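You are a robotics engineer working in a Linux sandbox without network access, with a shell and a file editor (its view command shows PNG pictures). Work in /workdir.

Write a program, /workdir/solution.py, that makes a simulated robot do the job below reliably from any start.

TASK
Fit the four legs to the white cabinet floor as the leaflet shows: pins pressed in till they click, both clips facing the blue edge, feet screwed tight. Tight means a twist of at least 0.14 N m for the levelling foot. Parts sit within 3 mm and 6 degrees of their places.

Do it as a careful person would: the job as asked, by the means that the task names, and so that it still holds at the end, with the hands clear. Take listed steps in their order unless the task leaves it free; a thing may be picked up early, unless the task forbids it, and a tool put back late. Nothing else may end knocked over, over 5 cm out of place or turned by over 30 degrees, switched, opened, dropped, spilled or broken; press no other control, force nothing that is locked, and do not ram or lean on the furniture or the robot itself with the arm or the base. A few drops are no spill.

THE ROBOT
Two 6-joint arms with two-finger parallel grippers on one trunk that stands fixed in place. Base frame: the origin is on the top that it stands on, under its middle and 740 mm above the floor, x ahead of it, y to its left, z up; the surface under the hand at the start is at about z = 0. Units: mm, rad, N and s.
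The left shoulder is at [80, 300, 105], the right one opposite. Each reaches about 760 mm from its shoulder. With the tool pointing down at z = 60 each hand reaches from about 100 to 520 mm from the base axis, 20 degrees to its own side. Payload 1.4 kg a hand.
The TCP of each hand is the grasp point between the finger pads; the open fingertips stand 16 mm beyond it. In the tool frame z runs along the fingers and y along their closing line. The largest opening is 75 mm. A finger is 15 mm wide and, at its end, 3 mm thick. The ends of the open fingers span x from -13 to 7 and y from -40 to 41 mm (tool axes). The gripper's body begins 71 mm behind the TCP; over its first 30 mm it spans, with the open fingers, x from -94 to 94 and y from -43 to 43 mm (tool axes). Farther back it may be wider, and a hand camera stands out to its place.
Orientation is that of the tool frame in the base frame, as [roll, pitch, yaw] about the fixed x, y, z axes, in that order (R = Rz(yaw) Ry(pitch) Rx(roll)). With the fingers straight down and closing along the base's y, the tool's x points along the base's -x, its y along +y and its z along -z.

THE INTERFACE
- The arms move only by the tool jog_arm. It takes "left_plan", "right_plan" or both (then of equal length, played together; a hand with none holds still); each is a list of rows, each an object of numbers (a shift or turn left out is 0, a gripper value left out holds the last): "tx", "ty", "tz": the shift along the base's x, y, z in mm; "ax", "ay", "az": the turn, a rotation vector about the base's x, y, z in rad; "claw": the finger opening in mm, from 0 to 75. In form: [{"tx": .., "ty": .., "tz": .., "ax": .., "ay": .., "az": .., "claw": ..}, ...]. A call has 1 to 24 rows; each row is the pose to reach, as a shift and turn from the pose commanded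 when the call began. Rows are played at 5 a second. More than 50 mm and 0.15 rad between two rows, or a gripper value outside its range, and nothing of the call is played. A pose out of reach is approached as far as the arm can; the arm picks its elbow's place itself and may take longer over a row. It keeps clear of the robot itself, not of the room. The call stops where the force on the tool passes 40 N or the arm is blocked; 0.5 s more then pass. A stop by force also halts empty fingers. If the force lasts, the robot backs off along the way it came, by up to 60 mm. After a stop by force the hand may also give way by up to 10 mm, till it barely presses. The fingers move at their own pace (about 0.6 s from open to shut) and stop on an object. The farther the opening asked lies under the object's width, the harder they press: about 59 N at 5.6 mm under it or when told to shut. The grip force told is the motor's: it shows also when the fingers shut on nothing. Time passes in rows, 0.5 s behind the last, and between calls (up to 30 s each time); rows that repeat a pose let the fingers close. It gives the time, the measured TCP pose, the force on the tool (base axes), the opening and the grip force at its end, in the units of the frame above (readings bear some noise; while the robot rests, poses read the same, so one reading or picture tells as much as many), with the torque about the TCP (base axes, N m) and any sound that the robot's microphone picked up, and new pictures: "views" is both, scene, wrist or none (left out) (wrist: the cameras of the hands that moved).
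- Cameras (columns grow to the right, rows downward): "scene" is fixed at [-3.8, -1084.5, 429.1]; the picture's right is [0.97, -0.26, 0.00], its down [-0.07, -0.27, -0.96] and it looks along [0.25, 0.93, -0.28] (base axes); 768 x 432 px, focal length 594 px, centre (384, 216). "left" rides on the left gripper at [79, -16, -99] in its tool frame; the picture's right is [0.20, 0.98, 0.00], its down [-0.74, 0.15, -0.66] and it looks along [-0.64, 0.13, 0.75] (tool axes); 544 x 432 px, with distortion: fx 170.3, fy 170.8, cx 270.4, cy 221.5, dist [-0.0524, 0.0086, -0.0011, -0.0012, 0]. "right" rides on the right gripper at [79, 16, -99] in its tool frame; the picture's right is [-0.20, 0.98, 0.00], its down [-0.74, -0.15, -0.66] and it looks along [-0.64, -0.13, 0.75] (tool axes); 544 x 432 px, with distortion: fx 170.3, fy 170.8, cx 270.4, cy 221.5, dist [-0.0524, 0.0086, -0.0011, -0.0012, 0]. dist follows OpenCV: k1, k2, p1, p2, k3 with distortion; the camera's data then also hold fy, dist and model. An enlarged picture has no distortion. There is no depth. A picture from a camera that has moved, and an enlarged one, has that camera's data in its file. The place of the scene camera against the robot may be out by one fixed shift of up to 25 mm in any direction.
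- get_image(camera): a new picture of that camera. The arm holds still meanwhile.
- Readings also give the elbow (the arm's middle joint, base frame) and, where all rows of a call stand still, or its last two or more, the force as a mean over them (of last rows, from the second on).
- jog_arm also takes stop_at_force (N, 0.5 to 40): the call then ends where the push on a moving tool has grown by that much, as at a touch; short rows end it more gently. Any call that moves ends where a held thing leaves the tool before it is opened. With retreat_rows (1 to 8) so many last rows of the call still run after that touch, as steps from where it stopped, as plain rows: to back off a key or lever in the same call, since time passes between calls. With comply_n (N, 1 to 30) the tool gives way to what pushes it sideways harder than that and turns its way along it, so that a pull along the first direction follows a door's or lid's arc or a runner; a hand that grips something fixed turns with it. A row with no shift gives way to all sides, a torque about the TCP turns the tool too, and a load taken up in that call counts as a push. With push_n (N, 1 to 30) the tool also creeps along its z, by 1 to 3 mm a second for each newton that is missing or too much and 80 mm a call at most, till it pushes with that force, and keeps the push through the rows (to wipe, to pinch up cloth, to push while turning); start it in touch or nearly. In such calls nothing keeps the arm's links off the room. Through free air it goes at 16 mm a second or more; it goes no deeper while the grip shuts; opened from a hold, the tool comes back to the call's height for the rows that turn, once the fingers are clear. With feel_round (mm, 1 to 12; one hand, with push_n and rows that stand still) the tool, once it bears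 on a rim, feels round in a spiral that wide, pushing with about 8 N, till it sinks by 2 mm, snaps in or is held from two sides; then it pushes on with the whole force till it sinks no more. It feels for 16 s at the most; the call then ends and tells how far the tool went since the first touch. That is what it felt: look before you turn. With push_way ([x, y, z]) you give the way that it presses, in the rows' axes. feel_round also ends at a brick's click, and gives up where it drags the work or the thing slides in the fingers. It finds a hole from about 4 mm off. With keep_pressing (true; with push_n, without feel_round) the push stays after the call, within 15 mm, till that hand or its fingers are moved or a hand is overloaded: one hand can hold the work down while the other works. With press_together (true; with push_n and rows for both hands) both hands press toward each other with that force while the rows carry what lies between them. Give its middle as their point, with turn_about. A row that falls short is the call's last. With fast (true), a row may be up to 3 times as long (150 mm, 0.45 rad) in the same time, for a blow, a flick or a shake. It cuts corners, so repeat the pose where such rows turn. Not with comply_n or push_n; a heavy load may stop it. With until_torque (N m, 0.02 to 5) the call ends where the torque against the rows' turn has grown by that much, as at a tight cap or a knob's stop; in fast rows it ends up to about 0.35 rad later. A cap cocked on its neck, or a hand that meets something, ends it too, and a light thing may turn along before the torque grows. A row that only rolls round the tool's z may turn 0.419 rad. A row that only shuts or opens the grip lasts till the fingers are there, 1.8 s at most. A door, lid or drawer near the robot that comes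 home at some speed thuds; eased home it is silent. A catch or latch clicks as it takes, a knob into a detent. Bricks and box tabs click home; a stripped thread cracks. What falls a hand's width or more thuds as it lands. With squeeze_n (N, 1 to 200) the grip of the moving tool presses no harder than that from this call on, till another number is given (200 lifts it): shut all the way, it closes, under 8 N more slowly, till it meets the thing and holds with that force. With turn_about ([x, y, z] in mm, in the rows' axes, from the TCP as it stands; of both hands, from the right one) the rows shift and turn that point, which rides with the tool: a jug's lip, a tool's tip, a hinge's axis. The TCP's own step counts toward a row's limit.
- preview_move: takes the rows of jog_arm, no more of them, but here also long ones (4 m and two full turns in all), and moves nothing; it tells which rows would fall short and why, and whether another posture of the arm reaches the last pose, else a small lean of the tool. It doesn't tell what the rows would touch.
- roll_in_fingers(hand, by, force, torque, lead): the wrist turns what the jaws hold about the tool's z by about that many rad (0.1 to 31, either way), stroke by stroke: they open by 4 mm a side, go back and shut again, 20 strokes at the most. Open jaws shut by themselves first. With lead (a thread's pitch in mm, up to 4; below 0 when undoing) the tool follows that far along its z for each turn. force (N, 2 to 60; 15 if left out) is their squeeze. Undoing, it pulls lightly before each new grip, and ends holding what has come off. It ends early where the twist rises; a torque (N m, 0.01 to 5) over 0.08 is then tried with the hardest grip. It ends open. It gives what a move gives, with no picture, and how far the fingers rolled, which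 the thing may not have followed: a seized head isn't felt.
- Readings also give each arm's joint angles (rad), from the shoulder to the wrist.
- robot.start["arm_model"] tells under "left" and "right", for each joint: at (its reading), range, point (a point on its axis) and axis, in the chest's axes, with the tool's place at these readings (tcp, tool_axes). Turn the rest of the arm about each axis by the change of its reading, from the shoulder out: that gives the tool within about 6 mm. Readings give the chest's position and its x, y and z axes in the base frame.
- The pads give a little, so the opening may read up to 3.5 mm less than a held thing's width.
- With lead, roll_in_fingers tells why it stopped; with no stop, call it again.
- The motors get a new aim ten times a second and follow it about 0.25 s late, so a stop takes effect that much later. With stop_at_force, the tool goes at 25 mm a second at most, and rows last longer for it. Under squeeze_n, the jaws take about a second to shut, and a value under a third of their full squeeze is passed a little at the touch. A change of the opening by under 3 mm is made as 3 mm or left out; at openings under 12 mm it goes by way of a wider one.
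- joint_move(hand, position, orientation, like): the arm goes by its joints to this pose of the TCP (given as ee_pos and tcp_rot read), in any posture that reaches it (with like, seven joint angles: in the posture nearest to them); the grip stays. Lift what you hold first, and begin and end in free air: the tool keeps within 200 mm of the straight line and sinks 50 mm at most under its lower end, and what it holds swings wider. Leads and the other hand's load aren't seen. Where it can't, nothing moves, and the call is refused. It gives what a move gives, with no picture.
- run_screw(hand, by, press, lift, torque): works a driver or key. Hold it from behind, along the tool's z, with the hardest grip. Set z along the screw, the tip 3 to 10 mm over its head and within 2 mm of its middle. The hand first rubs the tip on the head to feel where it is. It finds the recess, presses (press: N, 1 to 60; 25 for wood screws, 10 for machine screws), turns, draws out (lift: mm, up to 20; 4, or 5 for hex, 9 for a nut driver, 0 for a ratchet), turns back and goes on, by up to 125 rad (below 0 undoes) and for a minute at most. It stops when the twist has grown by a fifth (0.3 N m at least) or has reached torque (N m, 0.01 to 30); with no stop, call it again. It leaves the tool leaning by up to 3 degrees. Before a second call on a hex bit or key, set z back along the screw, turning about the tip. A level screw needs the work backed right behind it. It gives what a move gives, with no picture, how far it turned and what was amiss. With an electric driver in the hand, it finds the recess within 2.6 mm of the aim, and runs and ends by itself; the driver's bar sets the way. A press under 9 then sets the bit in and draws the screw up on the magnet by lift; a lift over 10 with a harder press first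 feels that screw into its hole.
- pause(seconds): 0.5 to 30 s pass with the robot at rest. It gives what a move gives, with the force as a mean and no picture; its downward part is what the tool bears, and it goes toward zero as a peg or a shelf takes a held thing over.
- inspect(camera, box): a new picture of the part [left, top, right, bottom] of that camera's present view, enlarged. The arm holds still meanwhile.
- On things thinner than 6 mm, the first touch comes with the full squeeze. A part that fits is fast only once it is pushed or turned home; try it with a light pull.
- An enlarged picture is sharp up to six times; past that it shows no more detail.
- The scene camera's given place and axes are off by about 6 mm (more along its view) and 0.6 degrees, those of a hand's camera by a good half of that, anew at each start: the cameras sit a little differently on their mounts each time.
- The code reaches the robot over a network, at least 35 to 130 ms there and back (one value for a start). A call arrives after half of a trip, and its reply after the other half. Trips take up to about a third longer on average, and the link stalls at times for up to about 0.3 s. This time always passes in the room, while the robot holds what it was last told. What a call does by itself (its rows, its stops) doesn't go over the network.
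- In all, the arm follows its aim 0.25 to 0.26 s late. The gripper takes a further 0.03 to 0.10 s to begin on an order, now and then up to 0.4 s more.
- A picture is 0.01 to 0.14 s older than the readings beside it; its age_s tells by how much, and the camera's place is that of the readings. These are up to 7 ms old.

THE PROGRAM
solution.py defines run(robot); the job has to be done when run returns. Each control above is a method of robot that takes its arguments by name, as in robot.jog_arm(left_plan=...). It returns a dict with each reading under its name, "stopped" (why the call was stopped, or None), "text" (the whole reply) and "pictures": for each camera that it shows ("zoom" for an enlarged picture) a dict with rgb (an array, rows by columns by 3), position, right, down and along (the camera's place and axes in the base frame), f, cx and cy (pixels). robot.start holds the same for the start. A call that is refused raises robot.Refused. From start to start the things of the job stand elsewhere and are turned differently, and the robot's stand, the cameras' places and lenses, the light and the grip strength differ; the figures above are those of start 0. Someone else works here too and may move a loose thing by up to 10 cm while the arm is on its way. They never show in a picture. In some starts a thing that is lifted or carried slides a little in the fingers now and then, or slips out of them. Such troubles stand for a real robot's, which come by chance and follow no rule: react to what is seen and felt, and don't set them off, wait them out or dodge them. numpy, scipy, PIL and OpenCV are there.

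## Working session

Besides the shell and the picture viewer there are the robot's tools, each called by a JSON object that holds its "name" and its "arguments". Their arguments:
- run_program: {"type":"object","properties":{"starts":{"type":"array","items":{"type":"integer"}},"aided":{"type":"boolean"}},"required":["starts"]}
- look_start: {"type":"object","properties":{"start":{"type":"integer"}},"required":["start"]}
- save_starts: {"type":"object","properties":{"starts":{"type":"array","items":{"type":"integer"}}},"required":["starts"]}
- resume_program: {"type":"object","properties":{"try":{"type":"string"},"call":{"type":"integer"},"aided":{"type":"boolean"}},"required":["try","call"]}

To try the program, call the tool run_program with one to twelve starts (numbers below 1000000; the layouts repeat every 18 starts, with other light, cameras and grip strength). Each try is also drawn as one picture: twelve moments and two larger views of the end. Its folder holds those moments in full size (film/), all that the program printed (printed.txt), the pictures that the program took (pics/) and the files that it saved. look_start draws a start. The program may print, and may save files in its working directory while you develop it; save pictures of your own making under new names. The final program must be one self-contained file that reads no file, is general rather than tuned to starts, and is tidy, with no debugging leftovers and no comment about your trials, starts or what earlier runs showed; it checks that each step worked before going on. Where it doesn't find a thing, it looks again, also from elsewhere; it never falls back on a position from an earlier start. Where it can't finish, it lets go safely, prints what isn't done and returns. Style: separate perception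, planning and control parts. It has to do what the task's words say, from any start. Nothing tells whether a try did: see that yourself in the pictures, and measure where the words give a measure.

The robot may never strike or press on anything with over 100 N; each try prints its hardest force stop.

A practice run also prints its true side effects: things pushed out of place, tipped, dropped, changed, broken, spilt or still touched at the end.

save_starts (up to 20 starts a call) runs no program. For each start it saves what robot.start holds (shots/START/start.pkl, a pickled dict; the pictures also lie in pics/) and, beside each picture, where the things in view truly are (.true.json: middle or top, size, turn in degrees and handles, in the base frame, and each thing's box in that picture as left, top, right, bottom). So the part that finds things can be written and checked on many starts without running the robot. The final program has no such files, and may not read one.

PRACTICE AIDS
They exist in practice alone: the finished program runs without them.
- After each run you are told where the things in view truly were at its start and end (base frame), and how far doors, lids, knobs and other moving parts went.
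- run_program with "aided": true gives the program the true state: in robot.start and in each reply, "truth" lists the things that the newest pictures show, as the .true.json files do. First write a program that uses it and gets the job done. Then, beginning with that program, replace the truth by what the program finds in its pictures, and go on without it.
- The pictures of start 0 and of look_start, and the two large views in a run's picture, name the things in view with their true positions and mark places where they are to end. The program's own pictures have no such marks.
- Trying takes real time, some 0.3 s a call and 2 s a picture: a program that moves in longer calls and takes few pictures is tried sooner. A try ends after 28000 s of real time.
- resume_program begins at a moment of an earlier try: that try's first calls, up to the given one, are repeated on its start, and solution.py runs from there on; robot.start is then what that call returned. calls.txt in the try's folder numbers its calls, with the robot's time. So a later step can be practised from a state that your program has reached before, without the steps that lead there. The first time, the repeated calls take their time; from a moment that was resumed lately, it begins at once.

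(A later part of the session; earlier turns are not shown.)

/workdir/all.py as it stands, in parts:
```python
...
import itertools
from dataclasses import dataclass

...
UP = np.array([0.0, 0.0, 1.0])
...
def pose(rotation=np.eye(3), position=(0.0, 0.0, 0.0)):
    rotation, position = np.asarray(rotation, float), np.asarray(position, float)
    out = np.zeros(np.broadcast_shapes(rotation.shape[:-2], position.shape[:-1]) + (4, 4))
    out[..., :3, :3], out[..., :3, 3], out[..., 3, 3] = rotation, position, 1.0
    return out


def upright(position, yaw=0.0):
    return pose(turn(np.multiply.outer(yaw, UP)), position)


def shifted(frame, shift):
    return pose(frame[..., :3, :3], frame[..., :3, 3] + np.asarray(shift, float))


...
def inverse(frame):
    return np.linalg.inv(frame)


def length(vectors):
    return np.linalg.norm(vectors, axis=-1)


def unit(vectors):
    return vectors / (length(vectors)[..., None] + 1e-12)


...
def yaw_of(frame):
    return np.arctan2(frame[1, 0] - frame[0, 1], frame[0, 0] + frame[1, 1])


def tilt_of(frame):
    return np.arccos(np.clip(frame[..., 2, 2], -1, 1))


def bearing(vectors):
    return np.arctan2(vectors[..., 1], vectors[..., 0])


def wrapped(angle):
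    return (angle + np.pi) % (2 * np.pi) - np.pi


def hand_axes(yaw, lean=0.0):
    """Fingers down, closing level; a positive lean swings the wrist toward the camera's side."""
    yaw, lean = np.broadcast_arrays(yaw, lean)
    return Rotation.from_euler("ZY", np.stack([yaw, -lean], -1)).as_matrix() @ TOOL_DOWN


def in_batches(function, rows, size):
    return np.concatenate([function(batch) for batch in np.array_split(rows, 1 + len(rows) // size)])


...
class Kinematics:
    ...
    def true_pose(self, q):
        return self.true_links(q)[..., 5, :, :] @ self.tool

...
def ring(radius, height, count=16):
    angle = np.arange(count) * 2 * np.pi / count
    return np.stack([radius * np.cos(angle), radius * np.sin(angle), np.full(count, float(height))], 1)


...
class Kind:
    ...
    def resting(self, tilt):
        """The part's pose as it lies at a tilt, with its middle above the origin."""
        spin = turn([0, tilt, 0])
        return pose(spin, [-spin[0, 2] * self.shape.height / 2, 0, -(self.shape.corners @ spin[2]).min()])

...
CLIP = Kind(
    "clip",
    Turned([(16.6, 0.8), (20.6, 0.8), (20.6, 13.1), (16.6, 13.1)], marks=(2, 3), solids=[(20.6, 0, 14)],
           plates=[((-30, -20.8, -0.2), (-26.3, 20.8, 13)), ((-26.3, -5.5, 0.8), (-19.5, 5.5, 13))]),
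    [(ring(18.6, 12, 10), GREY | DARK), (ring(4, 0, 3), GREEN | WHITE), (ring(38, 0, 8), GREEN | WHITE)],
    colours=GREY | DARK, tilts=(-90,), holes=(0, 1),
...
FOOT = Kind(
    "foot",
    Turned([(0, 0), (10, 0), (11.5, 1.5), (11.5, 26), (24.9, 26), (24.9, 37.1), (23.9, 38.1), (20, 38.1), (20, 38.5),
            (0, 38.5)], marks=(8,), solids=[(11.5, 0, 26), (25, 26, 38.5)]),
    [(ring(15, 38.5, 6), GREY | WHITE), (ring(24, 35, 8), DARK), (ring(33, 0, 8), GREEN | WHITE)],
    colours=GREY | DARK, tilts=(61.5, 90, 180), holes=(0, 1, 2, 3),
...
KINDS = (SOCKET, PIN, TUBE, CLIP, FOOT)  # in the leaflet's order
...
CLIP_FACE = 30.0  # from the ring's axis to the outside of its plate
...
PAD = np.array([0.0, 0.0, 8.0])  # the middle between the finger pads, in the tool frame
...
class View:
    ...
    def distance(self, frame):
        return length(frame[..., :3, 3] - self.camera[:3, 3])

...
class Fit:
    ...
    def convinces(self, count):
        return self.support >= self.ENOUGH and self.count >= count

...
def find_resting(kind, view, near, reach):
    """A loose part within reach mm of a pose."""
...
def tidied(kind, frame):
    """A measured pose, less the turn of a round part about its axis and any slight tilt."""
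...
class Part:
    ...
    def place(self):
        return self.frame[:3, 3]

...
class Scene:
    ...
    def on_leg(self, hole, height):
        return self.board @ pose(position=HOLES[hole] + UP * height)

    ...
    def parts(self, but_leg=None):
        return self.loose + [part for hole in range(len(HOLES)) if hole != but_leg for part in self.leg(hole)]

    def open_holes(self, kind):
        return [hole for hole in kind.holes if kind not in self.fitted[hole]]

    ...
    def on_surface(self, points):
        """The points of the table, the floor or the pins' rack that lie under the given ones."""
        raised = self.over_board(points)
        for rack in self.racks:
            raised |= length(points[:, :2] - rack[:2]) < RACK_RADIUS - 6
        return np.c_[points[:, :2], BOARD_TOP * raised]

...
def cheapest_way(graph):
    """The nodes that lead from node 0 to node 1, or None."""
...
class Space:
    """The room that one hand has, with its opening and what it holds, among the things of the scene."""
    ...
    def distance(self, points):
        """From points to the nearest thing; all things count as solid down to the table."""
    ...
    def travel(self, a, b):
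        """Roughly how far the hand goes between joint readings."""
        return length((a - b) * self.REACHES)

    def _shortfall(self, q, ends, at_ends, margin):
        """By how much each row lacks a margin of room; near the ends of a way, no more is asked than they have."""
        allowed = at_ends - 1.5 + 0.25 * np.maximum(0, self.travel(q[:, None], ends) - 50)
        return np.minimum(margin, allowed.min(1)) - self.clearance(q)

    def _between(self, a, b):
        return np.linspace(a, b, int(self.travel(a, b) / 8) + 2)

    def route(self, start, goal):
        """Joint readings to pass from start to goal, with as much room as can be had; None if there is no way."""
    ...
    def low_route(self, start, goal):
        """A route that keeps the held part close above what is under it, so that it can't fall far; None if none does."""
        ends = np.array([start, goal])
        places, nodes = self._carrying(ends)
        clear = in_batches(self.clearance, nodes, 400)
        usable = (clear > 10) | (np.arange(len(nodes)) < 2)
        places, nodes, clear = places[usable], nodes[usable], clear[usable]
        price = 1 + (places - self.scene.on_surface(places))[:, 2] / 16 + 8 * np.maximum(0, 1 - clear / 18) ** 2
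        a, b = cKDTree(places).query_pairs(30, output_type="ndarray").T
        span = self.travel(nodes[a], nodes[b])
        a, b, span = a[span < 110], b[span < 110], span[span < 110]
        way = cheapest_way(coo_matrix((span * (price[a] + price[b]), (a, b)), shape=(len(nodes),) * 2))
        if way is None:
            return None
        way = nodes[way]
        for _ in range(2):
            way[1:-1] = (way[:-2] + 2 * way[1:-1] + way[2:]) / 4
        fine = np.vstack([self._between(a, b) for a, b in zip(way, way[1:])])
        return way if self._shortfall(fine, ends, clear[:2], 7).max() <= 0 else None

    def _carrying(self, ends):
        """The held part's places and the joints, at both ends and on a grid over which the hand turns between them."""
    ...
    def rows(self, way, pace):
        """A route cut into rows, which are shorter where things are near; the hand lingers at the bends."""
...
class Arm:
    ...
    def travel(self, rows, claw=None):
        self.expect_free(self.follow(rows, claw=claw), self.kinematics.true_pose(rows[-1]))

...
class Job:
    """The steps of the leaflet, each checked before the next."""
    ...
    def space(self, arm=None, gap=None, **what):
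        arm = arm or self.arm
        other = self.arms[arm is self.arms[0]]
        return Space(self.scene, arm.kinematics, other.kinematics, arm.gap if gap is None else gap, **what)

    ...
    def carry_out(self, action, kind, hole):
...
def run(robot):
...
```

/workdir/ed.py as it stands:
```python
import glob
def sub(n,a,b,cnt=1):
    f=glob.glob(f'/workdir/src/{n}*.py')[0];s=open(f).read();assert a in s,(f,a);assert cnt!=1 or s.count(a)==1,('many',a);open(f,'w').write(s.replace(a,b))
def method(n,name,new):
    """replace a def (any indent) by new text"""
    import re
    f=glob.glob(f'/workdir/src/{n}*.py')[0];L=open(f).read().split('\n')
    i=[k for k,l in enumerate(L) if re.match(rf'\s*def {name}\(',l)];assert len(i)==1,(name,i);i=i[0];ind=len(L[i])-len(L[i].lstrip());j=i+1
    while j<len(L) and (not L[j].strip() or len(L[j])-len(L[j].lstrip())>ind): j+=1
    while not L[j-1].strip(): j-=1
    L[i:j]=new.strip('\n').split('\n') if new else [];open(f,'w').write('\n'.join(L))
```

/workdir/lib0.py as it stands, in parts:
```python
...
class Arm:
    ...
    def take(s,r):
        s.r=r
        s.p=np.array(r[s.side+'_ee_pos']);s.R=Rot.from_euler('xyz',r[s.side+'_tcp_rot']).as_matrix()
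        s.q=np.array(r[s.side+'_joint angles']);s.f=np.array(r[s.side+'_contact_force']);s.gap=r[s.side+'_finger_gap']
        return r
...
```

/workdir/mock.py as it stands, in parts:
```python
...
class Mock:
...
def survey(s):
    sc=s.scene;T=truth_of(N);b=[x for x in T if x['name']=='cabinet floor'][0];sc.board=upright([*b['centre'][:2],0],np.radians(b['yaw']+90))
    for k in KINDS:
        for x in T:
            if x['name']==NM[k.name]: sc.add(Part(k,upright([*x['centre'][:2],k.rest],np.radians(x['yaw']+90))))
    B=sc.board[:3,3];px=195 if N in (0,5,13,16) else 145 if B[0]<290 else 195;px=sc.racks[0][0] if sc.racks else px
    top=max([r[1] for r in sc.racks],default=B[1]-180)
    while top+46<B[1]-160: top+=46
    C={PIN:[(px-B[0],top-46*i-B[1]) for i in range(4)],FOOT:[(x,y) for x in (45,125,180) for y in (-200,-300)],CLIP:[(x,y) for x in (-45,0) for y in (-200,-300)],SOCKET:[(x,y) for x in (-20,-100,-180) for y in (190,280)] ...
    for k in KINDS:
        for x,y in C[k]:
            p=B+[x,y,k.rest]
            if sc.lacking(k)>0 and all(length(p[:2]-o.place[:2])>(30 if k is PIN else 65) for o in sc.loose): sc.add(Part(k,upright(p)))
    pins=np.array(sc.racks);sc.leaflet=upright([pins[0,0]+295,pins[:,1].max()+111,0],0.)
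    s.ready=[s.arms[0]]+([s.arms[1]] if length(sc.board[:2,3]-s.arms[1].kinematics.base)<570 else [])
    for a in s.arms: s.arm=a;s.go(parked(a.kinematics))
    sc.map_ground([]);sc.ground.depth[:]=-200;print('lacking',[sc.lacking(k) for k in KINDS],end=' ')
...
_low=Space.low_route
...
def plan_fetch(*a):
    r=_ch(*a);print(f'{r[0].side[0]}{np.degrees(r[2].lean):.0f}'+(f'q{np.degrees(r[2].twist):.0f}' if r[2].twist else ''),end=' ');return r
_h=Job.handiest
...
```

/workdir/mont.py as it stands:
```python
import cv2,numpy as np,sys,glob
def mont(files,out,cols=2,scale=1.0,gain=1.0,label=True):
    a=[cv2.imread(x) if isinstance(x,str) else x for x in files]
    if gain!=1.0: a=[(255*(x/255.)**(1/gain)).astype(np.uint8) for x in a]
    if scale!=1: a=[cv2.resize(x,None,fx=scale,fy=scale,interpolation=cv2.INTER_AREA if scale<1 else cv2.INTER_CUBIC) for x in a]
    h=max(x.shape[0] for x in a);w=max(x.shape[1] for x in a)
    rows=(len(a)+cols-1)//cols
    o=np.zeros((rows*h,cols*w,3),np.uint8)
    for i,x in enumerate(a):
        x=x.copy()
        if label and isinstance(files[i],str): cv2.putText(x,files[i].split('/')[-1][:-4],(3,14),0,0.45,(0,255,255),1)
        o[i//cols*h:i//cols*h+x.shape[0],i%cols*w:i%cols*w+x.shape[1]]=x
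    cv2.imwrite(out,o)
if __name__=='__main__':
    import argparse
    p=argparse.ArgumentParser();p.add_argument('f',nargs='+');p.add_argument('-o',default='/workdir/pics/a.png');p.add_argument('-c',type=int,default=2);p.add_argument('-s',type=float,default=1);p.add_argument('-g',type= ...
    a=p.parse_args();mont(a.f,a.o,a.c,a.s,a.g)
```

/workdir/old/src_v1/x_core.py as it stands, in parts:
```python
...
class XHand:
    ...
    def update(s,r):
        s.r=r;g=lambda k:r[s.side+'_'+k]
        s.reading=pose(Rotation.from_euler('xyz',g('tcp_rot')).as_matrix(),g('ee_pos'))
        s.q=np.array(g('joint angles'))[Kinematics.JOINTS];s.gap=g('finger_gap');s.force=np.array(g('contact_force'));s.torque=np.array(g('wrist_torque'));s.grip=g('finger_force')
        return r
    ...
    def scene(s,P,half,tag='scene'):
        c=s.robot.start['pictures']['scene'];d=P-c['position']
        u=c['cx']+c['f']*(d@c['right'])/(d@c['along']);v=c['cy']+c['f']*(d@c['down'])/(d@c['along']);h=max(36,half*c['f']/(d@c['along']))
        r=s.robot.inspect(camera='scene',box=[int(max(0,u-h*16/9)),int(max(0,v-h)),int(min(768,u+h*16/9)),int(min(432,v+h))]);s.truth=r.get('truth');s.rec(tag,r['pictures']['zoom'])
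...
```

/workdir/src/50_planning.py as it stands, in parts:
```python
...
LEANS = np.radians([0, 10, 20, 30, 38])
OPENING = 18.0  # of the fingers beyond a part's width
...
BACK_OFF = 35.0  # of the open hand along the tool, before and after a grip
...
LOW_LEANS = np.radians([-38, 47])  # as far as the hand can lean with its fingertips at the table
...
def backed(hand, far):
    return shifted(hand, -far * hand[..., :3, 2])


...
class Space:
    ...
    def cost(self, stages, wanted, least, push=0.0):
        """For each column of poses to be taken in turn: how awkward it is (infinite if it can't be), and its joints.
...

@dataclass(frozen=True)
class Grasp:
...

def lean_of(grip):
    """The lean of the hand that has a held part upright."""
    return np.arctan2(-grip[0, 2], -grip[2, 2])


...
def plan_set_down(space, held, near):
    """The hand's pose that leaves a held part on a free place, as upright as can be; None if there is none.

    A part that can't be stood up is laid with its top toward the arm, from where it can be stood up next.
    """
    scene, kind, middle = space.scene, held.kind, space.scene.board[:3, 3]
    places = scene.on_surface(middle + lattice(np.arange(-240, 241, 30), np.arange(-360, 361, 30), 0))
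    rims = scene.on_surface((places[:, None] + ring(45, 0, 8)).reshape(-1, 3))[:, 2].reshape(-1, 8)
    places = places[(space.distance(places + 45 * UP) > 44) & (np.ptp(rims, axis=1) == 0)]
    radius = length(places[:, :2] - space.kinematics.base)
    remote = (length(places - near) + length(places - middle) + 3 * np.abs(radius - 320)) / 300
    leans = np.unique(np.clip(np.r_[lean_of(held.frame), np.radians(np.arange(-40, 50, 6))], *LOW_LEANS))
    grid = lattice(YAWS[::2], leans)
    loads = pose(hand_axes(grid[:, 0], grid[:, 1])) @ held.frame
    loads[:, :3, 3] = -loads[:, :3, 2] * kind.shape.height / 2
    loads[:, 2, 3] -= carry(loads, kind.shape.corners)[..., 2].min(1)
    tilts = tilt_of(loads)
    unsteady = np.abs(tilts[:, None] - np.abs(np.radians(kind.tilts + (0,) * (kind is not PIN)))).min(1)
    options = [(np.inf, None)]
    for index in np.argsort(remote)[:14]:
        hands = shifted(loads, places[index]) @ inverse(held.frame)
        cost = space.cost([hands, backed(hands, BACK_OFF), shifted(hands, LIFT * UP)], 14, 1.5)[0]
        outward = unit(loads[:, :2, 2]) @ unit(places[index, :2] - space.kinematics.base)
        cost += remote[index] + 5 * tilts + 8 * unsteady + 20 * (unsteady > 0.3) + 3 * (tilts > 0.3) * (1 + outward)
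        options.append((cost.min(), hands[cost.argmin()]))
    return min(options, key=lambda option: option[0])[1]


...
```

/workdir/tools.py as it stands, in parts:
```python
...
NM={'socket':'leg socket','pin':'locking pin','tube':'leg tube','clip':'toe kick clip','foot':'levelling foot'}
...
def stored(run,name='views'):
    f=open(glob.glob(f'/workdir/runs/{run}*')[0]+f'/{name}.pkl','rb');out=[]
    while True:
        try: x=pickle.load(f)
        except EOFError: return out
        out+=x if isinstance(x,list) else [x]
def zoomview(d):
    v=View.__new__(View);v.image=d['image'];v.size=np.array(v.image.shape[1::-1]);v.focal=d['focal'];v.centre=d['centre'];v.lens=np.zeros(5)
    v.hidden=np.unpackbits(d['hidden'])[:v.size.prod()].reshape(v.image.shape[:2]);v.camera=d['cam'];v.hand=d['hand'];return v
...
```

```bash
cd /workdir && sed -i "s/np.radians(x\['yaw'\]+90))))$/np.radians(x['yaw']+90)*(k is CLIP))))/" mock.py && grep -n "k is CLIP" mock.py; cat > t11.py <<'EOF'
import sys
exec(open('/workdir/mock.py').read().split("if __name__")[0])
cases=[]
def low_route(s,a,b):
    w=_low(s,a,b);cases.append((s,a,b,w));
    ends=np.array([a,b]);pl,nodes=s._carrying(ends)
    if w is None:
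        clear=in_batches(s.clearance,nodes,400);print('\nFAIL',s.held.kind.name,pl[:2].ravel(),np.degrees(ends[:,5]),np.degrees(ends[:,4]),'clear',clear[:2],end=' ')
        for i in (0,1):
            near=(length(pl-pl[i])<30)&(np.arange(len(pl))>1);print('| near',near.sum(),'usable',(near&(clear>10)).sum(),'span',np.sort(s.travel(nodes[near&(clear>10)],nodes[i]))[:2],end=' ')
    else: print('\nok',s.held.kind.name,(s.kinematics.true_pose(w)@s.held.frame)[::2,2,3].round().astype(int).tolist(),len(s.rows(w,25)),'rows vs',len(s.rows(s.route(a,b),25)),end=' ')
    return w
Space.low_route=low_route
for N in map(int,sys.argv[1:]):
    R=Mock(N);run(R)
EOF
OMP_NUM_THREADS=1 python t11.py 0 1 | cut -c1-230
```

```text
62:            if x['name']==NM[k.name]: sc.add(Part(k,upright([*x['centre'][:2],k.rest],np.radians(x['yaw']+90)*(k is CLIP))))
lacking [0, 0, 0, 0, 0] l0 
ok socket [23, 35, 37, 48, 49, 38, 37, 35] 27 rows vs 23 l0 
ok socket [23, 35, 36, 36, 36, 36, 36, 31] 23 rows vs 20 l0 
ok socket [23, 19, 18, 19, 30, 36, 36, 31] 22 rows vs 21 l0 
ok socket [23, 31, 37, 36, 36, 36, 36, 36, 36, 34] 27 rows vs 23 l10 
ok pin [28, 36, 36, 36, 36, 36, 36, 37, 54, 65] 27 rows vs 20 r0 
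FAIL pin [ 195.5 -254.5   27.8  384.8  -23.9   55. ] [  46.  -104.2] [90.  89.7] clear [ 7.8 13. ] | near 12 usable 12 span [13.8 27.8] | near 9 usable 9 span [20.6 30.1] l0 
ok pin [29, 36, 36, 36, 36, 36, 38, 54, 55] 23 rows vs 18 r0 
ok pin [28, 36, 36, 36, 37, 54, 65] 20 rows vs 16 l0 
FAIL tube [423.4 324.5  23.6 392.  159.8  66. ] [ -3.3 105.9] [90.1 89.7] clear [23.6 13. ] | near 19 usable 19 span [ 6.5 21.9] | near 15 usable 15 span [13.5 19. ] l20 
FAIL tube [430.4 234.1  23.7 399.3 -34.1  66. ] [0.1 4.4] [90. 91.] clear [23.6 13. ] | near 20 usable 18 span [ 7.9 11.3] | near 10 usable 10 span [14.3 20. ] l0 
ok tube [23, 19, 18, 18, 19, 30, 43, 63] 23 rows vs 20 l0 
FAIL tube [371.4 271.7  23.3 204.2 -27.9  66. ] [  -4.3 -107.5] [89.9 89.5] clear [23.3 13. ] | near 21 usable 21 span [13.9 16.9] | near 14 usable 14 span [ 8.6 16.4] l20 
FAIL clip [ 258.4 -151.8   22.9  250.8  142.   116. ] [75.5 40.3] [109.  102.8] clear [ 5.4 12.8] | near 17 usable 12 span [ 8.8 10.3] | near 19 usable 10 span [18.3 19.4] r0 
ok clip [23, 18, 18, 18, 18, 25, 47, 61, 90, 116] 27 rows vs 20 l20 
ok foot [23, 31, 36, 36, 36, 36, 42, 60, 90, 116] 32 rows vs 19 [l sweep170 lean10] r20 
ok foot [24, 25, 54, 90, 116] 15 rows vs 13 [r sweep120 lean20] r20 
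ok foot [24, 18, 18, 18, 24, 36, 48, 49, 37, 36, 36, 43, 72, 107, 121] 42 rows vs 27 [l sweep180 lean0] r10 
ok foot [23, 18, 18, 19, 30, 37, 55, 90, 119, 116] 22 rows vs 16 [r sweep180 lean0] [r drag0] [r drag0] [l drag0] [l drag0] All four legs are fitted.
lacking [0, 0, 0, 0, 0] l0 
ok socket [23, 48, 54, 53, 42, 36, 36, 31] 25 rows vs 21 l0 
ok socket [23, 24, 35, 36, 36, 36, 36, 37, 36, 34] 29 rows vs 24 l0 
ok socket [23, 18, 19, 31, 34] 13 rows vs 13 l0 
ok socket [23, 19, 18, 18, 24, 35, 36, 36, 36, 36, 36, 36, 34] 38 rows vs 32 l0 
ok pin [28, 36, 36, 36, 36, 36, 36, 36, 36, 37, 53, 55] 32 rows vs 24 l0 
ok pin [28, 36, 36, 36, 36, 36, 43, 59] 25 rows vs 18 l0 
ok pin [28, 36, 36, 36, 36, 36, 36, 36, 43, 59] 36 rows vs 29 l0 
FAIL pin [145.6  87.8  28.1 185.1 213.6  55. ] [-2.  18.9] [89.5 89.6] clear [ 8.1 13. ] | near 12 usable 12 span [10.2 20.1] | near 11 usable 11 span [22.1 32.2] l0 
FAIL tube [315.7 490.4  23.3 355.8 369.6  66. ] [-69.1 -65.6] [90.3 90.2] clear [22. 13.] | near 20 usable 15 span [11.5 13.4] | near 16 usable 16 span [ 8.3 19.6] l20 
ok tube [23, 19, 18, 18, 20, 31, 36, 36, 36, 36, 36, 43, 63] 32 rows vs 25 l0 
ok tube [24, 19, 19, 18, 18, 24, 36, 54] 24 rows vs 18 l0 
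FAIL tube [303.7 544.7  23.4 192.4 206.2  66. ] [-4.3  3.9] [90.4 89.7] clear [23.4 13. ] | near 19 usable 19 span [ 5.6 17.6] | near 15 usable 15 span [10.2 22.2] l0q-20 
ok clip [23, 35, 42, 53, 54, 55, 73, 106, 116] 26 rows vs 20 l0 
FAIL clip [217.9  34.   23.2 212.6 215.  116. ] [41.7 23.1] [89.5 89.6] clear [14.  12.8] | near 19 usable 13 span [13.2 15.1] | near 18 usable 11 span [16.8 22.4] l0 
ok foot [23, 31, 36, 36, 36, 36, 43, 72, 106, 116] 38 rows vs 28 [l sweep180 lean0] l10 
ok foot [23, 54, 90, 116] 10 rows vs 10 [l sweep180 lean0] l10 
ok foot [24, 19, 19, 19, 20, 31, 37, 36, 36, 36, 36, 37, 55, 90, 116] 48 rows vs 29 [l sweep130 lean0] l10 
ok foot [24, 19, 18, 18, 20, 38, 73, 107, 116] 22 rows vs 15 [l sweep130 lean0] [l drag0] [l drag0] [l drag0] [l drag0] All four legs are fitted.
```

```bash
cd /workdir && cat > p5.py <<'EOF'
from ed import *
sub('50','''        way = cheapest_way(coo_matrix((span * (price[a] + price[b]), (a, b)), shape=(len(nodes),) * 2))
        if way is None:
            return None
        way = nodes[way]
        for _ in range(2):
            way[1:-1] = (way[:-2] + 2 * way[1:-1] + way[2:]) / 4
        fine = np.vstack([self._between(a, b) for a, b in zip(way, way[1:])])
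        return way if self._shortfall(fine, ends, clear[:2], 7).max() <= 0 else None
''','''        for _ in range(15):
            chosen = cheapest_way(coo_matrix((span * (price[a] + price[b]), (a, b)), shape=(len(nodes),) * 2))
            if chosen is None:
                break
            way = nodes[chosen]
            for _ in range(2):
                way[1:-1] = (way[:-2] + 2 * way[1:-1] + way[2:]) / 4
            fine = np.vstack([self._between(*step) for step in zip(way, way[1:])])
            tight = fine[self._shortfall(fine, ends, clear[:2], 9) > 0]
            if not len(tight):
                return way
            price[np.take(chosen, self.travel(tight[:, None], way).argmin(1))] *= 2
        return None
''')
EOF
python p5.py; OMP_NUM_THREADS=1 python t11.py 0 1 | cut -c1-230 | grep -v "^ok [spf]"
```

```text
lacking [0, 0, 0, 0, 0] l0 
ok tube [24, 26, 41, 31, 34, 25, 37, 65, 66] 31 rows vs 18 l20 
ok tube [24, 35, 36, 36, 36, 36, 43, 65, 66] 24 rows vs 17 l0 
ok tube [23, 19, 18, 18, 19, 30, 43, 63] 23 rows vs 20 l0 
ok tube [23, 24, 35, 36, 36, 36, 36, 43, 65, 66] 27 rows vs 28 l20 
ok clip [23, 20, 31, 36, 37, 36, 36, 36, 43, 72, 107, 116] 37 rows vs 24 r0 
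ok clip [23, 18, 18, 18, 18, 25, 47, 61, 90, 116] 27 rows vs 20 l20 
lacking [0, 0, 0, 0, 0] l0 
ok tube [23, 24, 42, 65, 66] 13 rows vs 11 l20 
ok tube [23, 19, 18, 18, 20, 31, 36, 36, 36, 36, 36, 43, 63] 33 rows vs 25 l0 
ok tube [24, 19, 19, 18, 18, 24, 36, 55, 69] 24 rows vs 18 l0 
ok tube [23, 19, 24, 35, 36, 36, 36, 36, 36, 36, 43, 65, 66] 32 rows vs 26 l0q-20 
ok clip [23, 35, 42, 53, 53, 42, 37, 55, 90, 116] 31 rows vs 20 l0 
ok clip [23, 19, 19, 37, 72, 107, 121] 18 rows vs 15 l0 
```

```bash
cd /workdir && cat > t12.py <<'EOF'
from tools import *
ims=[]
for n in (108,109,110,111,113,115,116,117,119,120,121,124):
    V=[d for d in stored(f'026_start{n}') if d['name']=='clip' and d['prior'][2,3]<5]
    out=[]
    for d in V[:7]:
        v=zoomview(d);t=time.time();f=find_resting(CLIP,v,upright(d['prior'][:3,3]),9)
        tr=[x for x in d['truth'] if x['name']==NM['clip']]
        x=min(tr,key=lambda x:length(np.array(x['centre'][:2])-f.frame[:2,3])) if tr else None
        far=length(np.array(x['centre'][:2])-f.frame[:2,3]) if x else 999
        out.append(f"v{d['n']} {'Y' if f.convinces(50) else 'n'} {f.support:.2f}/{f.count:.0f} old {d['support']:.2f} "+(f"dy{np.degrees(wrapped(yaw_of(f.frame)-np.radians(x['yaw']+90))):.0f}" if far<30 else 'FALSE'))
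    print(n,len(V),' | '.join(out),f'{time.time()-t:.1f}s' if V else '')
EOF
OMP_NUM_THREADS=1 python t12.py
```

```text
108 92 v47 n 0.02/5 old 0.03 FALSE | v49 n 0.09/10 old 0.09 FALSE | v51 n 0.04/11 old 0.05 FALSE | v53 n 0.09/21 old 0.07 dy8 | v55 n 0.06/14 old 0.04 FALSE | v56 n 0.06/13 old 0.06 FALSE | v58 Y 0.76/230 old 0.77 dy1 0.3s
109 2 v37 Y 0.72/218 old 0.69 dy-1 | v38 Y 0.78/226 old 0.62 dy-0 0.3s
110 25 v36 n 0.01/2 old 0.02 FALSE | v38 n 0.04/8 old 0.03 FALSE | v40 n 0.05/13 old 0.06 FALSE | v42 Y 0.64/197 old 0.67 dy-0 | v43 n 0.07/17 old 0.06 FALSE | v45 n 0.03/7 old 0.03 FALSE | v48 n 0.05/10 old 0.08 FALSE 0.1s
111 2 v36 Y 0.77/233 old 0.56 dy0 | v37 Y 0.73/216 old 0.72 dy-0 0.3s
113 394 v42 n 0.02/5 old 0.04 FALSE | v44 n 0.94/15 old 0.45 FALSE | v46 n 0.05/12 old 0.04 FALSE | v48 n 0.04/10 old 0.07 FALSE | v50 Y 0.66/201 old 0.59 dy1 | v52 n 0.10/24 old 0.08 FALSE | v55 n 0.01/3 old 0.04 FALSE 0.1s
115 5 v36 Y 0.77/231 old 0.77 dy-0 | v37 Y 0.78/241 old 0.78 dy-0 | v74 Y 0.74/226 old 0.74 dy-1 | v105 Y 0.75/230 old 0.75 dy-0 | v110 Y 0.73/224 old 0.73 dy-1 0.3s
116 18 v35 Y 0.75/228 old 0.75 dy-0 | v37 n 0.11/26 old 0.09 FALSE | v39 n 0.10/24 old 0.09 FALSE | v42 n 0.07/16 old 0.08 FALSE | v44 n 0.15/20 old 0.11 FALSE | v47 n 0.12/30 old 0.10 FALSE | v49 n 0.15/18 old 0.12 FALSE 0.1s
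117 92 v44 n 0.04/10 old 0.04 FALSE | v46 Y 0.71/208 old 0.71 dy0 | v48 n 0.05/11 old 0.06 FALSE | v50 n 0.05/12 old 0.06 FALSE | v52 n 0.02/6 old 0.05 FALSE | v54 n 0.00/0 old 0.01 FALSE | v55 n 0.03/7 old 0.03 FALSE 0.1s
119 2 v40 Y 0.67/207 old 0.67 dy0 | v41 Y 0.71/206 old 0.70 dy1 0.3s
120 5 v40 Y 0.71/212 old 0.51 dy-1 | v42 n 0.08/19 old 0.07 FALSE | v44 n 0.05/11 old 0.04 FALSE | v46 Y 0.66/203 old 0.67 dy-1 | v69 Y 0.51/156 old 0.51 dy-2 0.3s
121 6 v45 Y 0.57/174 old 0.57 dy0 | v47 n 0.06/6 old 0.03 FALSE | v49 n 0.02/5 old 0.02 FALSE | v51 n 0.04/9 old 0.03 FALSE | v52 n 0.03/7 old 0.05 FALSE | v54 Y 0.63/189 old 0.64 dy0 0.3s
124 382 v45 n 0.02/5 old 0.05 FALSE | v47 n 0.03/6 old 0.03 FALSE | v49 n 0.06/14 old 0.11 dy-7 | v51 n 0.00/0 old 0.01 FALSE | v53 n 0.03/8 old 0.02 FALSE | v54 n 0.03/8 old 0.02 FALSE | v56 n 0.14/14 old 0.13 FALSE 0.1s
```

```bash
cd /workdir && grep -n "v03[5-9]\|v04[0-2]\|SETBACK" runs/026_start111/out.txt | cut -c1-200 | head -30
```

```text
115:   v035 pin sup 0.62 n 103 at [187.5  91.9   7.1] d [-0.5  5.9  2.1 -0.3  0.6 -0. ] 0.3s pin:[195, 92] z[5, 49] t0 y-90
118:   v036 clip sup 0.56 n 164 at [266.6  29.2   0.8] d [ 8.6  3.2  0.8 -0.3  0.  -5.4] 1.2s clip:[268, 28] z[0, 14] t0 y-69
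122:     SETBACK a place can't be looked at
126:     SETBACK a place can't be looked at
130:     SETBACK a place can't be looked at
134:     SETBACK a place can't be looked at
136:   v037 clip sup 0.72 n 215 at [284.  159.3   0.1] d [ 4.  -0.7  0.1 -0.4  0.2 -2. ] 1.0s clip:[285, 158] z[0, 14] t0 y-72
142:   v038 wide [112.4 520.  123.8]y80
145:  v039 socket sup 0.01 n 8 at [119.9 526.6   0.4] d [ 5.5  5.8  0.2 -0.   0.   0. ] 0.5s socket:[155, 601] z[-6, 45] t21 y-106
147:  SETBACK a socket is gone from its place
149:  v040 wide [113.6 519.5  71.2]y80
155:    v041 wide [114.9 522.1 125.2]y20
161:     v042 wide [150.6 607.  125.3]y-20
166:     SETBACK a place can't be looked at
179:     SETBACK a place can't be looked at
195:     SETBACK a place can't be looked at
222:     SETBACK a place can't be looked at
231:     SETBACK a place can't be looked at
235:     SETBACK a place can't be looked at
266:     SETBACK a place can't be looked at
270:     SETBACK a place can't be looked at
274:     SETBACK a place can't be looked at
278:     SETBACK a place can't be looked at
293:     SETBACK a place can't be looked at
308:     SETBACK a place can't be looked at
312:     SETBACK a place can't be looked at
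316:     SETBACK a place can't be looked at
346:     SETBACK a place can't be looked at
350:     SETBACK a place can't be looked at
354:     SETBACK a place can't be looked at
```

```bash
cd /workdir && cat > mock2.py <<'EOF'
"""Planning check for fallen parts."""
import sys
exec(open('/workdir/mock.py').read().split("if __name__")[0])
rng=np.random.default_rng(int(sys.argv[1]))
Space.low_route=_low
def take_stock(s):
    s.search_from=None
    if getattr(s,'last',None) is not None:
        k,f=s.last;s.last=None;t=tilt_of(f);rest=np.radians(k.tilts+(0,));i=np.abs(np.abs(rest)-t).argmin();m=Part(k,f).middle
        pl=s.scene.on_surface(m[None])[0];print(f'set@{pl[:2]} t{np.degrees(t):.0f}',end=' ')
        fr=upright(pl,bearing(f[:3,2])+np.pi*(rest[i]<0))@k.resting(rest[i]) if rest[i] else upright(pl,yaw_of(f)*(k is CLIP))
        s.scene.loose.append(Part(k,tidied(k,fr)))
Job.take_stock=take_stock
_lg=Job.let_go
def let_go(s):
    if s.search_from is not None: s.last=(s.arm.held.kind,s.arm.load)
    _lg(s)
Job.let_go=let_go
Job.recover=_rec
for trial in range(int(sys.argv[2])):
    N=int(rng.integers(18));R=Mock(N);job=Job(R);sys.stdout=open(os.devnull,'w');job.survey();sys.stdout=sys.__stdout__;sc=job.scene
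    kind=KINDS[int(rng.choice([0,0,1,1,2,2,3,4,4,4]))];hole=int(rng.choice(kind.holes));tilt=rng.choice(kind.tilts)
    while job.steps[0]!=('fit',kind,hole):
        _,k,h=job.steps.pop(0);sc.fitted[h][k]=k.seat;sc.loose.remove([p for p in sc.loose if p.kind is k][0])
    p=[p for p in sc.loose if p.kind is kind][0];sc.loose.remove(p)
    while True:
        pl=p.place+(sc.on_leg(hole,0)[:3,3]-p.place)*rng.random()+rng.normal(size=3)*25;pl=sc.on_surface(pl[None])[0]
        rim=sc.on_surface(pl+ring(30,0,8))[:,2]
        if job.space().distance(pl[None]+25*UP)[0]>24 and np.ptp(rim)==0: break
    others=[q for q in sc.loose if q.kind is kind]
    for q,h in zip(others,[h for h in sc.open_holes(kind) if h!=hole]): sc.loose.remove(q);sc.fitted[h][kind]=kind.seat
    yaw=rng.uniform(-np.pi,np.pi);sc.loose.append(Part(kind,tidied(kind,upright(pl,yaw)@kind.resting(np.radians(tilt)))))
    print(f'L{N} {kind.name} h{hole} t{tilt} at {pl} yaw {np.degrees(wrapped(yaw-bearing(pl[:2]-sc.bases[0]))):.0f}:',end=' ');t=time.time()
    job.screw=lambda h:sc.fitted[h].update({FOOT:FOOT.seat}) or True
    try: job.carry_out('fit',kind,hole);print('DONE',f'{time.time()-t:.0f}s',flush=True)
    except Impasse as e: print('FAILED',e,flush=True)
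EOF
sed -i 's/^    r=_ch(\*a);print/    r=_ch(*a)\n    if r: print/' mock.py
(OMP_NUM_THREADS=1 timeout 500 python mock2.py 1 30 > tmp/f1.txt 2>&1 & OMP_NUM_THREADS=1 timeout 500 python mock2.py 2 30 > tmp/f2.txt 2>&1; wait); cat tmp/f1.txt tmp/f2.txt | cut -c1-200 | sort -k2,2 -k4,4
```

```text
L11 clip h1 t-90 at [268.9 170.2   0. ] yaw 59: l-50 set@[315.9 337.1] t12 l0 DONE 3s
L12 clip h1 t-90 at [267.2  89.9   0. ] yaw -134: l70q180 set@[285.8 165.9] t86 l-60 set@[375.8 256.3] t86 l-43 set@[345.8 435.9] t5 l-6 DONE 7s
L14 clip h1 t-90 at [262.8 239.8  18. ] yaw 153: l90q180 set@[316.8 289. ] t88 l-43 set@[346.9 438.8] t5 l0 DONE 5s
L6 clip h0 t-90 at [251.8 124.3   0. ] yaw 54: l-43 set@[315.9 336.1] t5 l0 DONE 2s
L14 foot h0 t180.0 at [438.7  48.7   0. ] yaw 20: FAILED no foot is to be found
L16 foot h1 t180.0 at [254.4  66.9  18. ] yaw -112: FAILED no foot is to be found
L16 foot h3 t180.0 at [378.4  85.2  18. ] yaw -48: FAILED no foot is to be found
L2 foot h2 t180.0 at [316.1 188.1   0. ] yaw -115: FAILED no foot is to be found
L5 foot h0 t180.0 at [ 347.8 -178.4    0. ] yaw 167: FAILED no foot is to be found
L17 foot h3 t61.5 at [335.6 331.   18. ] yaw 61: l46 DONE 1s
L2 foot h0 t61.5 at [287.5 246.7   0. ] yaw 169: l-47 set@[381.9 240. ] t9 l10 DONE 2s
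L2 foot h2 t61.5 at [322.6 242.5   0. ] yaw 153: l-61 set@[351.7 209.7] t58 l-14 DONE 3s
L5 foot h0 t61.5 at [ 402.  -149.3    0. ] yaw 163: r61 set@[ 332.7 -116.1] t14 r0 DONE 4s
L5 foot h2 t61.5 at [ 375.8 -122.8    0. ] yaw 33: r46 DONE 1s
L6 foot h3 t61.5 at [392.5 380.8  18. ] yaw -6: l61 set@[345.8 365.9] t15 l10 DONE 2s
L9 foot h1 t61.5 at [455.5 -35.5   0. ] yaw 153: r82 set@[285.9 -78.2] t61 r42 DONE 4s
L0 foot h0 t90.0 at [ 391.3 -276.1    0. ] yaw -117: r-50 set@[ 366.9 -213. ] t12 r10 DONE 3s
L0 foot h0 t90.0 at [ 405.2 -167.6    0. ] yaw 92: r90 set@[ 366.9 -153.1] t58 r30 DONE 3s
L2 foot h0 t90.0 at [271.5 229.1   0. ] yaw -56: l52 set@[351.8 419.8] t5 l20 DONE 3s
L7 foot h3 t90.0 at [361.9 213.6  18. ] yaw -114: FAILED no foot is to be found
L8 foot h3 t90.0 at [399.9 371.3  18. ] yaw -125: l-75 set@[282.7 369.2] t59 l-47 set@[312.9 459. ] t12 l-6 DONE 4s
L10 pin h0 t90 at [279.2 299.4  18. ] yaw -141: l-60 set@[359.8 364.9] t74 l-50 set@[359.8 364.9] t76 l-50 set@[269.6 545. ] t76 l-50 set@[269.9 544.7] t76 l-43 DONE 7s
L10 pin h2 t90 at [310.2 294.4  18. ] yaw 18: l70 set@[329.8 334.7] t80 l52 DONE 2s
L12 pin h3 t90 at [344.9 266.7  18. ] yaw -21: l90 set@[375.8 255.7] t82 l-43 DONE 2s
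L14 pin h0 t90 at [132.8  66.9   0. ] yaw -15: l70 set@[316.8 229.1] t74 l-43 DONE 3s
L14 pin h2 t90 at [303.8  87.3   0. ] yaw 0: l90 set@[376.8 259. ] t82 l-43 DONE 3s
L15 pin h0 t90 at [252.4  15.6   0. ] yaw 117: l-75 set@[369.8 263.3] t77 l-43 DONE 3s
L16 pin h3 t90 at [273.1  63.1  18. ] yaw 29: r-75 set@[275.2  37.7] t77 r-43 DONE 3s
L17 pin h1 t90 at [196.1 286.3  18. ] yaw 75: l70 set@[372.7 307.7] t74 l-43 DONE 2s
L5 pin h1 t90 at [188.1  88.7  18. ] yaw 179: l-75 set@[272.8  64.1] t77 l-43 DONE 3s
L8 pin h1 t90 at [138.8 133.    0. ] yaw -179: l-90 set@[372.8 368.9] t80 l-60 set@[372.8 368.9] t74 l-43 DONE 4s
L8 pin h3 t90 at [325.6 330.5  18. ] yaw -159: l-43 DONE 1s
L9 pin h0 t90 at [250.5 146.1  18. ] yaw -11: r-43 DONE 1s
L9 pin h2 t90 at [312.8 134.1  18. ] yaw 21: l90 set@[345.8 162.1] t82 l-43 DONE 3s
L11 socket h3 t108.5 at [367.8 458.8  18. ] yaw -70: l88 set@[345.9 426.9] t41 l0 DONE 2s
L11 socket h3 t108.5 at [402.5 441.9  18. ] yaw -34: l109 set@[345.7 427.2] t106 l-61 set@[345.9 367. ] t34 l0 DONE 4s
L17 socket h2 t108.5 at [354.4 226.7  18. ] yaw -157: l-69 set@[342.9 308. ] t30 l0 DONE 3s
L4 socket h3 t180.0 at [370.5 434.7  18. ] yaw 24: FAILED no socket is to be found
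L4 socket h3 t180.0 at [393.4 433.2  18. ] yaw -17: FAILED no socket is to be found
L5 socket h3 t180.0 at [186.2 242.4   0. ] yaw 80: FAILED no socket is to be found
L7 socket h1 t180.0 at [223.9 294.   18. ] yaw 81: FAILED no socket is to be found
L8 socket h0 t180.0 at [292.2 631.6   0. ] yaw -34: FAILED no socket is to be found
L1 socket h1 t31.5 at [184.4 551.6   0. ] yaw 170: l0 DONE 1s
L14 socket h0 t31.5 at [224.  249.1  18. ] yaw 167: l-17 DONE 1s
L3 socket h0 t31.5 at [211.3 571.1   0. ] yaw -47: l15 DONE 1s
L3 socket h3 t31.5 at [346.9 445.3  18. ] yaw 86: l0 DONE 1s
L4 socket h2 t31.5 at [328.  358.2  18. ] yaw -77: l0 DONE 1s
L10 tube h2 t90 at [374.5 366.6  18. ] yaw -55: l90 set@[359.8 365. ] t82 l-50 set@[359.9 364.9] t12 l0 DONE 3s
L12 tube h2 t90 at [467.9 393.9   0. ] yaw -126: l-60 set@[375.7 255.7] t80 l-43 set@[375.9 256. ] t5 l0 DONE 4s
L14 tube h0 t90 at [359.1 423.9   0. ] yaw -72: FAILED no tube is to be found
L14 tube h1 t90 at [340.3 450.2   0. ] yaw -64: l-90 set@[346.8 438.9] t86 l-75 set@[376.8 259. ] t83 l-43 set@[346.8 258.9] t5 l0 DONE 6s
L17 tube h3 t90 at [320.6 498.9   0. ] yaw 129: l-43 set@[312.7 488. ] t5 l0 DONE 2s
L2 tube h1 t90 at [352.4 596.5   0. ] yaw 26: l90 set@[291.9 509.9] t82 l-43 set@[291.9 509.9] t5 l0 DONE 3s
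L3 tube h0 t90 at [447.4 578.2   0. ] yaw 97: l52 set@[374.8 375.8] t5 l0 DONE 3s
L3 tube h1 t90 at [352.6 553.8   0. ] yaw -26: l90 set@[344.8 405.9] t88 l-50 set@[374.8 375.8] t12 l0 DONE 3s
L5 tube h0 t90 at [362.9 277.7   0. ] yaw 173: l-50 set@[303.   94.1] t12 l0 DONE 3s
L5 tube h1 t90 at [376.1 257.7   0. ] yaw 13: l90 set@[302.6  93.9] t88 l-43 set@[242.8  64.1] t5 l0 DONE 5s
L5 tube h2 t90 at [332.8 321.9   0. ] yaw -136: l-50 set@[362.9 274. ] t12 l20 DONE 3s
L7 tube h1 t90 at [450.8 477.7   0. ] yaw -139: l-90 set@[375.8 260. ] t86 l-43 set@[345.9 259.9] t5 l0 DONE 4s
L8 tube h3 t90 at [337.8 575.3   0. ] yaw 73: l70 set@[372.8 368.9] t86 l-75 set@[372.8 368.9] t83 l-75 set@[312.8 458.9] t83 l-75 set@[222.9 578.8] t83 l-60 set@[372.9 368.6] t80 l-50 set@[372.9 369.
```

```bash
cd /workdir && cat > p6.py <<'EOF'
from ed import *
s=open('src/50_planning.py').read()
i=s.index('@dataclass(frozen=True)');j=s.index('def lean_of')
s=s[:i]+'''def tip_depth(lean):
    """How far the fingertips reach below the middle of the pads."""
    return 8 * abs(np.cos(lean)) + 7 * abs(np.sin(lean))


@dataclass(frozen=True)
class Grasp:
    """A way to hold a kind of part, leaning from its axis. A clip's plate is turned by twist from the camera's side."""
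    kind: Kind
    lean: float
    twist: float = 0.0
    opening: float = OPENING
    fallen: bool = False
    shallow: float = 0.0  # how far short of the part's axis the pads stay

    @property
    def awkwardness(self):
        return 3 * max(self.lean, -2 * self.lean) + 0.5 * abs(np.sin(self.twist)) + (OPENING - self.opening) / 3

    @property
    def width(self):
        on_plate = abs(np.sin(self.twist)) > 0.9
        return self.kind.width + (CLIP_FACE - CLIP.width / 2) * on_plate

    @property
    def widest(self):
        """The most that may come between the fingers."""
        return max(self.width, 2 * self.kind.shape.radius * self.fallen)

    @property
    def gap(self):
        return self.widest + self.opening

    @property
    def hold(self):
        """The height on the part at which the pads take it; from below, that is its widest place."""
        if abs(self.lean) > 1.75:
            return np.mean(max(self.kind.shape.solids)[1:])
        return max(self.kind.hold, tip_depth(self.lean) + 3.5)

    @property
    def grip(self):
        """The part's pose in the tool frame."""
        axes, middle = hand_axes(self.twist, self.lean), [(self.kind.width - self.width) / 2, 0, self.hold]
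        return inverse(backed(pose(axes, middle - axes @ PAD), self.shallow))


def grasps(part):
    kind, tilt, leans = part.kind, part.tilt, np.r_[LEANS, np.radians([-6, -14, 46])]
    if not tilt:
        twists = np.radians((0, -20, 20, 90, 180, 270) if kind is CLIP else (0,))
        return [Grasp(kind, lean, twist) for lean in leans for twist in twists]
    out = []
    for slant, side, twist, opening in itertools.product(np.radians([-38, -30, -15, 0, 15, 30, 40, 47]), (1, -1),
                                                         (0, np.pi) if kind is CLIP else (0,), (OPENING, 9)):
        grasp = Grasp(kind, wrapped(slant + side * tilt), twist, opening, True)
        height = (kind.resting(tilt) @ [0, 0, grasp.hold, 1])[2] if kind is not CLIP else CLIP_FACE
        out.append(replace(grasp, shallow=max(0, tip_depth(slant) + 2 - height) / np.cos(slant)))
    return out


'''+s[j:]
open('src/50_planning.py','w').write(s)
sub('10','from dataclasses import dataclass','from dataclasses import dataclass, replace')
sub('50','''    A part that can't be stood up is laid with its top toward the arm, from where it can be stood up next.''','''    A part that can't be stood up is laid so that the hand can take it from the side of its top next.''')
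sub('50','''        outward = unit(loads[:, :2, 2]) @ unit(places[index, :2] - space.kinematics.base)
        cost += remote[index] + 5 * tilts + 8 * unsteady + 20 * (unsteady > 0.3) + 3 * (tilts > 0.3) * (1 + outward)
''','''        afterward = space.cost([shifted(backed(anew, far), places[index]) for far in (0, BACK_OFF)], 14, 1.5)[0]
        cost += remote[index] + 5 * tilts + 8 * unsteady + 20 * (unsteady > 0.3) + (tilts > 0.3) * np.minimum(afterward, 15)
''')
sub('50','''    options = [(np.inf, None)]
''','''    tops = unit(loads[:, :3, 2] * [1, 1, 0])
    axes = hand_axes(bearing(-tops), LOW_LEANS[1])
    anew = pose(axes, tops * (kind.hold - kind.shape.height / 2) + 16 * UP - axes @ PAD)
    options = [(np.inf, None)]
''')
EOF
python p6.py; (OMP_NUM_THREADS=1 timeout 500 python mock2.py 1 30 > tmp/f1.txt 2>&1 & OMP_NUM_THREADS=1 timeout 500 python mock2.py 2 30 > tmp/f2.txt 2>&1; wait); cat tmp/f1.txt tmp/f2.txt | sed 's/set@\[[^]]*\]/>/g; s/at \[[^]]*\]//' | cut -c1-120 | sort -k2,2 -k4,4
```

```text
L11 clip h1 t-90  yaw 59: l-50 > t12 l0 DONE 4s
L12 clip h1 t-90  yaw -134: l75q180 > t85 l-43 > t5 l-6q20 DONE 6s
L14 clip h1 t-90  yaw 153: l90q180 > t88 l-43 > t5 l0 DONE 6s
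L6 clip h0 t-90  yaw 54: l-43 > t5 l0 DONE 3s
L14 foot h0 t180.0  yaw 20: l-133 > t165 l-133 > t165 l-133 > t165 l-133 > t95 l-43 > t5 l10 DONE 18s
L16 foot h1 t180.0  yaw -112: l-133 > t165 l-133 > t165 l-133 > t165 l-133 > t165 r-133 > t165 r-133 > t105 r-43 > t5 r2
L16 foot h3 t180.0  yaw -48: r-133 > t165 r-133 > t105 r-43 > t5 l20 DONE 14s
L2 foot h2 t180.0  yaw -115: l-133 > t99 l-43 > t5 l10 DONE 5s
L5 foot h0 t180.0  yaw 167: r-133 > t95 l-43 > t15 l10 DONE 8s
L17 foot h3 t61.5  yaw 61: l47 DONE 1s
L2 foot h0 t61.5  yaw 169: l-47 > t9 l10 DONE 3s
L2 foot h2 t61.5  yaw 153: l-61 > t58 l-14 DONE 3s
L5 foot h0 t61.5  yaw 163: r61 > t14 r0 DONE 5s
L5 foot h2 t61.5  yaw 33: r47 DONE 1s
L6 foot h3 t61.5  yaw -6: l61 > t15 l10 DONE 3s
L9 foot h1 t61.5  yaw 153: r77 > t62 r47 DONE 5s
L0 foot h0 t90.0  yaw -117: r-50 > t12 r10 DONE 3s
L0 foot h0 t90.0  yaw 92: r90 > t64 r24 DONE 4s
L2 foot h0 t90.0  yaw -56: l52 > t5 l20 DONE 3s
L7 foot h3 t90.0  yaw -114: FAILED no foot is to be found
L8 foot h3 t90.0  yaw -125: l-75 > t65 l-15 DONE 4s
L10 pin h0 t90  yaw -141: l-60 > t74 l-43 DONE 3s
L10 pin h2 t90  yaw 18: l75 > t73 l52 DONE 3s
L12 pin h3 t90  yaw -21: l75 > t73 l-43 DONE 3s
L14 pin h0 t90  yaw -15: l75 > t73 l-43 DONE 4s
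L14 pin h2 t90  yaw 0: l105 > t97 l-43 DONE 4s
L15 pin h0 t90  yaw 117: l-75 > t77 l-43 DONE 4s
L16 pin h3 t90  yaw 29: r-75 > t77 r-43 DONE 4s
L17 pin h1 t90  yaw 75: l75 > t73 l-43 DONE 4s
L5 pin h1 t90  yaw 179: r105 > t79 r-43 DONE 5s
L8 pin h1 t90  yaw -179: l-90 > t74 l-50 DONE 3s
L8 pin h3 t90  yaw -159: l-43 DONE 1s
L9 pin h0 t90  yaw -11: r-43 DONE 2s
L9 pin h2 t90  yaw 21: l75 > t73 l52 DONE 5s
L11 socket h3 t108.5  yaw -34: l109 > t106 l-61 > t33 l2 DONE 6s
L11 socket h3 t108.5  yaw -70: l93 > t109 l-61 > t33 l2 DONE 6s
L17 socket h2 t108.5  yaw -157: l-69 > t30 l1 DONE 3s
L4 socket h3 t180.0  yaw -17: l-133 > t105 l-61 > t33 l2 DONE 6s
L4 socket h3 t180.0  yaw 24: l-133 > t105 l-61 > t33 l2 DONE 5s
L5 socket h3 t180.0  yaw 80: r-140 > t112 r-61 > t33 l2 DONE 8s
L7 socket h1 t180.0  yaw 81: l-133 > t105 l-61 > t33 l2 DONE 6s
L8 socket h0 t180.0  yaw -34: l-133 > t105 l-61 > t34 l2 DONE 6s
L1 socket h1 t31.5  yaw 170: l2 DONE 1s
L14 socket h0 t31.5  yaw 167: l-17 DONE 1s
L3 socket h0 t31.5  yaw -47: l15 DONE 1s
L3 socket h3 t31.5  yaw 86: l-2 DONE 1s
L4 socket h2 t31.5  yaw -77: l2 DONE 1s
L10 tube h2 t90  yaw -55: l75 > t85 l-43 > t5 l0 DONE 5s
L12 tube h2 t90  yaw -126: l-50 > t12 l0 DONE 3s
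L14 tube h0 t90  yaw -72: l-105 > t77 l-43 > t5 l0 DONE 5s
L14 tube h1 t90  yaw -64: l60 > t13 l0 DONE 3s
L17 tube h3 t90  yaw 129: l-43 > t5 l0 DONE 3s
L2 tube h1 t90  yaw 26: l90 > t82 l-43 > t5 l0 DONE 5s
L3 tube h0 t90  yaw 97: l52 > t5 l0 DONE 3s
L3 tube h1 t90  yaw -26: l90 > t82 l-43 > t5 l0 DONE 5s
L5 tube h0 t90  yaw 173: l-50 > t12 l0 DONE 4s
L5 tube h1 t90  yaw 13: l75 > t85 l-43 > t5 l0 DONE 8s
L5 tube h2 t90  yaw -136: l-50 > t12 l20 DONE 3s
L7 tube h1 t90  yaw -139: l-90 > t86 l-43 > t5 l0 DONE 5s
L8 tube h3 t90  yaw 73: l75 > t85 l-43 > t5 l0 DONE 5s
```

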